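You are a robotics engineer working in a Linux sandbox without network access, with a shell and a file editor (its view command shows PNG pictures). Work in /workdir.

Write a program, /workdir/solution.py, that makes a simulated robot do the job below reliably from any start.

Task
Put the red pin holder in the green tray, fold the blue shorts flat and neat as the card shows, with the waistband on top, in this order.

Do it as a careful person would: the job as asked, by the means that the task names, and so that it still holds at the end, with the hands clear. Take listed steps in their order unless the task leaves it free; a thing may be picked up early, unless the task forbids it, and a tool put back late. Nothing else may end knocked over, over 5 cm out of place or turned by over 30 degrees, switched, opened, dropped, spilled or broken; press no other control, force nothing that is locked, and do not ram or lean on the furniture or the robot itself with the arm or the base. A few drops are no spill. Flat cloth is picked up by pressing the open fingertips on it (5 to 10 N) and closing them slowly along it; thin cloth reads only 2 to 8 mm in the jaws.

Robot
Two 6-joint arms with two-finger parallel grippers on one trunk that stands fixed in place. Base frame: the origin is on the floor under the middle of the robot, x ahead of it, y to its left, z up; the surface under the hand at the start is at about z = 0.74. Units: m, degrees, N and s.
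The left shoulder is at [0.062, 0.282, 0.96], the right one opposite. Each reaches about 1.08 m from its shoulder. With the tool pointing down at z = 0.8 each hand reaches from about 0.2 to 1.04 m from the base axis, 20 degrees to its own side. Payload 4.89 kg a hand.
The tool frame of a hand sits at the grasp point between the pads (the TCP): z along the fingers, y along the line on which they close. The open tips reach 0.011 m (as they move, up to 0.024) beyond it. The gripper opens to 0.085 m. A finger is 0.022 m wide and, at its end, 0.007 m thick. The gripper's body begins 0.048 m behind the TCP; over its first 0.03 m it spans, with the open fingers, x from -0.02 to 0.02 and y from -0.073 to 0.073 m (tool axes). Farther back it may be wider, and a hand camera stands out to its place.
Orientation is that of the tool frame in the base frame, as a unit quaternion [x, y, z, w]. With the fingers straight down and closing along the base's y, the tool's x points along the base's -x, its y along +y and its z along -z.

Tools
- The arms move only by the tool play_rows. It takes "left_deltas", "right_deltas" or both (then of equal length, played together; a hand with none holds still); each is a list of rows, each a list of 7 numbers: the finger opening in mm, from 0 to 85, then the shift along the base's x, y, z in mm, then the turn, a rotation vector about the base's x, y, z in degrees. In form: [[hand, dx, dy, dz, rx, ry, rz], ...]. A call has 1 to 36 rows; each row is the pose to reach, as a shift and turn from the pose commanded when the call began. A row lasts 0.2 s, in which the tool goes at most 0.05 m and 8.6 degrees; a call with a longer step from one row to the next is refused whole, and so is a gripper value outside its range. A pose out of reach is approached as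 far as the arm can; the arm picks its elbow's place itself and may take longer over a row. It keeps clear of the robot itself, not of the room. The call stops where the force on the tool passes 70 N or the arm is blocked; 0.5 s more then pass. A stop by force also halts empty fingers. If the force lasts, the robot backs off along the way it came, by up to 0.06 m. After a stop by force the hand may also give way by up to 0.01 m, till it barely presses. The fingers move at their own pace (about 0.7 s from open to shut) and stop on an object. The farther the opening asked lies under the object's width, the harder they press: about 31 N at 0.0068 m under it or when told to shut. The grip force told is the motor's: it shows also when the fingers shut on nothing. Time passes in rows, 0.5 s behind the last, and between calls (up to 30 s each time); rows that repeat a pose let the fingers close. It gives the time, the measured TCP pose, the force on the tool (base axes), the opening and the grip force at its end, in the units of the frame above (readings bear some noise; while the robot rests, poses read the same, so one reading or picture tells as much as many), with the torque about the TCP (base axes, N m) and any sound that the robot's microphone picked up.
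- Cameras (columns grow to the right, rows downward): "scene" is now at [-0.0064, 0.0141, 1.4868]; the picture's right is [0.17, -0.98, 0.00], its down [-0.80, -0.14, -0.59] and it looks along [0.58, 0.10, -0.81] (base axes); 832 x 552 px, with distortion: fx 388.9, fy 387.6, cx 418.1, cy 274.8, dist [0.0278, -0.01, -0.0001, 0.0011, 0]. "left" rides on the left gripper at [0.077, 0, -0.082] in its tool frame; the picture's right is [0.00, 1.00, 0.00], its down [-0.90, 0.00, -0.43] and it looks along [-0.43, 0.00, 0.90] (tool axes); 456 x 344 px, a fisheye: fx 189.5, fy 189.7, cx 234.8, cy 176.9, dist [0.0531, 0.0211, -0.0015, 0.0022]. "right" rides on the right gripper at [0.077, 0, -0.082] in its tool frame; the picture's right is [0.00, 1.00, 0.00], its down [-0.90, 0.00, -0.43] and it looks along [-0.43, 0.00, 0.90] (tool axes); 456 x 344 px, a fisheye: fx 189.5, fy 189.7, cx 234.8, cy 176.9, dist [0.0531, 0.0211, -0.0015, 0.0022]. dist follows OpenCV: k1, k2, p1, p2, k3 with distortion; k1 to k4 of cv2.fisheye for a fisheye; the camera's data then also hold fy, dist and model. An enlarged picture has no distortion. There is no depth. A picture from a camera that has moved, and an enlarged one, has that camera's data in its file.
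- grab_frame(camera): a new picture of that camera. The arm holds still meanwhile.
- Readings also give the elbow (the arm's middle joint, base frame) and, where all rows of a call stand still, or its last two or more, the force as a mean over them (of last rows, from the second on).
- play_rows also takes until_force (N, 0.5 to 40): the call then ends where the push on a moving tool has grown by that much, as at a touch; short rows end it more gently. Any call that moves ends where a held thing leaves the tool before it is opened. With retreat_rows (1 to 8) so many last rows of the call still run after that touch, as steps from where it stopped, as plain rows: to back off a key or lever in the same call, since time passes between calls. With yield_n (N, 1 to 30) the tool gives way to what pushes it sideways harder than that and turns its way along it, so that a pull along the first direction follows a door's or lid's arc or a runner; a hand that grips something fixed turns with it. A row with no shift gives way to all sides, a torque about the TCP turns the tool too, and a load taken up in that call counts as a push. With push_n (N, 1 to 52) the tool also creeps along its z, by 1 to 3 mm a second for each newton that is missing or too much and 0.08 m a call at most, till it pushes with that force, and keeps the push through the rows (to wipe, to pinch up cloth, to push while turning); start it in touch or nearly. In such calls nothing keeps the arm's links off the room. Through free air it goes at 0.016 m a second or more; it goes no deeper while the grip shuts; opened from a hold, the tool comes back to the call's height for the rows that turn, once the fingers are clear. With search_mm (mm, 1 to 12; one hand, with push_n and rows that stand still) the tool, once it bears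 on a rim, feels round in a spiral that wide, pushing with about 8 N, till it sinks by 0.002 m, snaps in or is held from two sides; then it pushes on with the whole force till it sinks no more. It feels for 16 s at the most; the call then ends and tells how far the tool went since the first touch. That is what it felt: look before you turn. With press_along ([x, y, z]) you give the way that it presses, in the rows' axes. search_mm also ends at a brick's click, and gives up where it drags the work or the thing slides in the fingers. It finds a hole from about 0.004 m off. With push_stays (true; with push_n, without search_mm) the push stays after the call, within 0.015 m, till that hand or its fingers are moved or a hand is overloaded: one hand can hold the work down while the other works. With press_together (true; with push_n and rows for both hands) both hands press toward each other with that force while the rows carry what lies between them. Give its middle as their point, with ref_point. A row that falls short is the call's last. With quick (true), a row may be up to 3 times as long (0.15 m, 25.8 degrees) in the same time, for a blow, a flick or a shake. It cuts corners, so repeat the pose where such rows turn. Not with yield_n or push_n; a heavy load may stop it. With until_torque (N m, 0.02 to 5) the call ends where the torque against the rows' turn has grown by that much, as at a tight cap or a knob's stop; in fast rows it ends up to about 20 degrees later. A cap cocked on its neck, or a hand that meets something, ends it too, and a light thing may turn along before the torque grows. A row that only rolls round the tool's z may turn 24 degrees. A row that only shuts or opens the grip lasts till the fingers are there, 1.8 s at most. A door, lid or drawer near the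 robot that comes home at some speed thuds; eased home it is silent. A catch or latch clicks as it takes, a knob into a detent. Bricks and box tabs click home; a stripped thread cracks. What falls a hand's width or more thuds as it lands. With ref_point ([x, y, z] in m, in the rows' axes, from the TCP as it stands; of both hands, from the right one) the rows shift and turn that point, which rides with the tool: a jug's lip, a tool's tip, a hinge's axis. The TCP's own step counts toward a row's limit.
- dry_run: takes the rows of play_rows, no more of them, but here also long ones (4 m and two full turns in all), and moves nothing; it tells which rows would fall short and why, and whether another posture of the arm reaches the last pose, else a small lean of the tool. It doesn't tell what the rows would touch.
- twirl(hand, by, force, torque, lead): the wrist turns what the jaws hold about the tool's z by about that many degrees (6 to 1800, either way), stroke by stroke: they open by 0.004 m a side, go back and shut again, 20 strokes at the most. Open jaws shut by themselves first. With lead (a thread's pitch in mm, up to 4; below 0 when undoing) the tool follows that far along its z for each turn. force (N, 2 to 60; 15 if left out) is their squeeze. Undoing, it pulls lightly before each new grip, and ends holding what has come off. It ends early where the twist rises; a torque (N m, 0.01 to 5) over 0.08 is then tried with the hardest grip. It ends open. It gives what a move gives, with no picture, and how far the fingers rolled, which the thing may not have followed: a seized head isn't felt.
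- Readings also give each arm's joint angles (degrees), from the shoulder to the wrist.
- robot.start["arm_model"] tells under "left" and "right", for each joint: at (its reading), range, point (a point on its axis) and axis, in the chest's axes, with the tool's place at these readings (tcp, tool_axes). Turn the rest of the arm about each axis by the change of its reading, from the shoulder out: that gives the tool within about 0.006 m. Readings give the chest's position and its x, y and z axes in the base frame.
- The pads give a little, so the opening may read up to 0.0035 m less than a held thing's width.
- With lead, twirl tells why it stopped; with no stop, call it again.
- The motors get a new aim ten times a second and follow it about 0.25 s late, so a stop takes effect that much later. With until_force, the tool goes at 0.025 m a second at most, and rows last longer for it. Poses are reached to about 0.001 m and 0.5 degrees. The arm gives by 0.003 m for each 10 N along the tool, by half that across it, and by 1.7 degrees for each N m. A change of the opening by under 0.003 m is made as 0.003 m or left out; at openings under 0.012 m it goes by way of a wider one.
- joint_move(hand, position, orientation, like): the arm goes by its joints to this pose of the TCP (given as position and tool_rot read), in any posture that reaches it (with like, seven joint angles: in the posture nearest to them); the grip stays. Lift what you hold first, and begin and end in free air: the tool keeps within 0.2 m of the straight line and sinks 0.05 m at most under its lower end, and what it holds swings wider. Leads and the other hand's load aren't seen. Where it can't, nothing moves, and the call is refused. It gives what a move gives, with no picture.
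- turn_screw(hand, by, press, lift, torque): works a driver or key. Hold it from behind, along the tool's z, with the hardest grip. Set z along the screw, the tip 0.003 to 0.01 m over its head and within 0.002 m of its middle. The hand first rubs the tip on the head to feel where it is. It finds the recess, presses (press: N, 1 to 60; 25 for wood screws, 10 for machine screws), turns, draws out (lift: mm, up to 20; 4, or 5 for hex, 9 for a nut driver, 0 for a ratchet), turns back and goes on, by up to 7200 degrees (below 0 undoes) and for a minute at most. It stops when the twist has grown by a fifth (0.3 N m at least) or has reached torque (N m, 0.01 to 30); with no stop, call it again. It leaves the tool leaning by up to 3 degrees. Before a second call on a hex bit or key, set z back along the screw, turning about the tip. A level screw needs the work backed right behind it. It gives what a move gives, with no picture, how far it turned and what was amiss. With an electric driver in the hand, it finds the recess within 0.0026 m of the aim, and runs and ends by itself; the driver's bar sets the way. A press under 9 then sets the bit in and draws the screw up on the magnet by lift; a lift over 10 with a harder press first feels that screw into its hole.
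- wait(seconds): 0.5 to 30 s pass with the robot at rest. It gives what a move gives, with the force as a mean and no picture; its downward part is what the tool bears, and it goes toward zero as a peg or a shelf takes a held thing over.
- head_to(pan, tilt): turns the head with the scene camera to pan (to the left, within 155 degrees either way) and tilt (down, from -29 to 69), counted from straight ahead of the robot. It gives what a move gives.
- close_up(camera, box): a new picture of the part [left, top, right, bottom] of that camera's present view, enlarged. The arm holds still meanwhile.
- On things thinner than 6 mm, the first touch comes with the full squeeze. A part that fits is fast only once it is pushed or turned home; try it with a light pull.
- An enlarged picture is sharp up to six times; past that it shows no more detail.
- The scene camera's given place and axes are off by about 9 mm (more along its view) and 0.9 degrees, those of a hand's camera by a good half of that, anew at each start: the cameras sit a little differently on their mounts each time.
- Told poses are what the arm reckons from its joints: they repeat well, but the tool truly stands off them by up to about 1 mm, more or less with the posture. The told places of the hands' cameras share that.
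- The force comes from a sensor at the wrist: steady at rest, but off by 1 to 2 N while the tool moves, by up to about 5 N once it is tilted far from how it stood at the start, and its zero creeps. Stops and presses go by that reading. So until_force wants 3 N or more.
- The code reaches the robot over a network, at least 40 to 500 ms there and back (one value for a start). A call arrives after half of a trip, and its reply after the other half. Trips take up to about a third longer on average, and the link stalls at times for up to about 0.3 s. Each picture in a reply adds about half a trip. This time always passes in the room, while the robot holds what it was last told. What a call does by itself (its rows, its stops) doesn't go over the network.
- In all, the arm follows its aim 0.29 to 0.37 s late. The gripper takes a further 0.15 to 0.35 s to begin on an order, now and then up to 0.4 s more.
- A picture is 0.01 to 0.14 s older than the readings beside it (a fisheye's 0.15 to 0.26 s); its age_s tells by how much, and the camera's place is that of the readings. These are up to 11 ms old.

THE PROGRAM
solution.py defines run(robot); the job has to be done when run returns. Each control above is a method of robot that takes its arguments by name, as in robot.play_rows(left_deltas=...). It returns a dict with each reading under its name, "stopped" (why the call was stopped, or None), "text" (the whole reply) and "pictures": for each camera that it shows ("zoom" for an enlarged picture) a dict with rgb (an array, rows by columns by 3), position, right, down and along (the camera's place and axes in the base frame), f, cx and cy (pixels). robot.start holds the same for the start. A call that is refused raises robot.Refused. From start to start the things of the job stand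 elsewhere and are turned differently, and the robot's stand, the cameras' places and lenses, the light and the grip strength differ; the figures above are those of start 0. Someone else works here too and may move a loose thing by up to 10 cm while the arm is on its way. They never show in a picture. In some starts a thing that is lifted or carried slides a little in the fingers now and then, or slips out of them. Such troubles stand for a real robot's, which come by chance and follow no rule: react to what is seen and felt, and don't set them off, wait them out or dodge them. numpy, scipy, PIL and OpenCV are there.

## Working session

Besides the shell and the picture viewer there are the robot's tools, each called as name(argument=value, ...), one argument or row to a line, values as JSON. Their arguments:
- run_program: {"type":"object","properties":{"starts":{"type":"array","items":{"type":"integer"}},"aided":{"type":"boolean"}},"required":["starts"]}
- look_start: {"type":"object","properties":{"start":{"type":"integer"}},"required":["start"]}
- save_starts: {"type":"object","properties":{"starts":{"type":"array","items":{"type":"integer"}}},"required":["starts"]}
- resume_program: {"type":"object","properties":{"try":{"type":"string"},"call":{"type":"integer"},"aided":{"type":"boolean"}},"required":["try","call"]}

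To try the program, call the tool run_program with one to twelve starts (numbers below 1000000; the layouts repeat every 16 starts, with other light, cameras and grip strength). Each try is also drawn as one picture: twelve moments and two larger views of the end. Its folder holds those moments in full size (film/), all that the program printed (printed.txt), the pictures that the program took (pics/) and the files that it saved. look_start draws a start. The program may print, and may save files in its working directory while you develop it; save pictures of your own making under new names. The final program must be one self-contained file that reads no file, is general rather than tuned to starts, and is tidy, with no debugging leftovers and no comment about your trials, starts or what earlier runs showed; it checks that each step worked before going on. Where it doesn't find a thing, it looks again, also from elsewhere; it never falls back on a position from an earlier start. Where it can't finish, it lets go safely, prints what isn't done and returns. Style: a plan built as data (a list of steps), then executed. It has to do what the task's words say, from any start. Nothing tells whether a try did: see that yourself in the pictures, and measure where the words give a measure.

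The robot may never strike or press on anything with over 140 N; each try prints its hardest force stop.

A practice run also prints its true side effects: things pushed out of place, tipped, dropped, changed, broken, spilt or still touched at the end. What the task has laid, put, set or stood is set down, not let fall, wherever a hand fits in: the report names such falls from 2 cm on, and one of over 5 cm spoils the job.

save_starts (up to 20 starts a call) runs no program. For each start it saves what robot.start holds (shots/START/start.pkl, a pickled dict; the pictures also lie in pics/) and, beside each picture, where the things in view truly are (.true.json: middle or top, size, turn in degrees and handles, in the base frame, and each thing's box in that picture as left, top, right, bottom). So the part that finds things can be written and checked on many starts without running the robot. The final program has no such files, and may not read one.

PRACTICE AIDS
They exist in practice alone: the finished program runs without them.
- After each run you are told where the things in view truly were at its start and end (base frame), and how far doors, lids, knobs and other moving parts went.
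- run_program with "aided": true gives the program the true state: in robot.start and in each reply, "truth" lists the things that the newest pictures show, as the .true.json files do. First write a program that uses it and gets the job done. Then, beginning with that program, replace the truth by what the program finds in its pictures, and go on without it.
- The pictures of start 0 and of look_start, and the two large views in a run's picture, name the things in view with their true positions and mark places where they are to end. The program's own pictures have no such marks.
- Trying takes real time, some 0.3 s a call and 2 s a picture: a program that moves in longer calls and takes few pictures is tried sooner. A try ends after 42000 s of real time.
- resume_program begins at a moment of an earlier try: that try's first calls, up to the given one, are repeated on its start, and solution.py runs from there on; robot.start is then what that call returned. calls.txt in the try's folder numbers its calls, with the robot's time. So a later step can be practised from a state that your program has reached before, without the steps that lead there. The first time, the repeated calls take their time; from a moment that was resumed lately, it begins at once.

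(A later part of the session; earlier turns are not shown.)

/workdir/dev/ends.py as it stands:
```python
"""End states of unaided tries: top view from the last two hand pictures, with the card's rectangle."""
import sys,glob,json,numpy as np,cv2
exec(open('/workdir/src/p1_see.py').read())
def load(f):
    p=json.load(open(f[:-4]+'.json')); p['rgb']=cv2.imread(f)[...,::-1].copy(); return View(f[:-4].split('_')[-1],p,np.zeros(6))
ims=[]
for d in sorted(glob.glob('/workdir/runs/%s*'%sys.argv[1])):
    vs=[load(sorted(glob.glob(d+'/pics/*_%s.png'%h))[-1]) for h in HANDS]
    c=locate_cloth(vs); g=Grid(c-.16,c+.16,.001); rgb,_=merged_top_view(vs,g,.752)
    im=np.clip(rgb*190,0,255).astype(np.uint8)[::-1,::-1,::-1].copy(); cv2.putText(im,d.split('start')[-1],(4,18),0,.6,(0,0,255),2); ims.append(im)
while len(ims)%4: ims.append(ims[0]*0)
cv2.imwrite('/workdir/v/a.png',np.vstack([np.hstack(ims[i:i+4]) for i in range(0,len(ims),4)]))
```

```bash
cd /workdir; cmp solution.py solution_025.py && echo unchanged; python3 dev/after.py 026; cp v/a.png v/b.png; python3 dev/ends.py 026; python3 -c "
import cv2,numpy as np
cv2.imwrite('/workdir/v/a.png',np.vstack([cv2.imread('/workdir/v/a.png'),cv2.imread('/workdir/v/b.png')]))"
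```

```text
unchanged
1033 004_l(0.82,-0.36) 005_r(0.81,-0.38) 011_r(0.81,-0.38) 022_l(0.86,-0.31) 023_r(0.86,-0.34) 025_r(0.86,-0.34) 038_r(0.62,0.30)
```

View /workdir/v/a.png

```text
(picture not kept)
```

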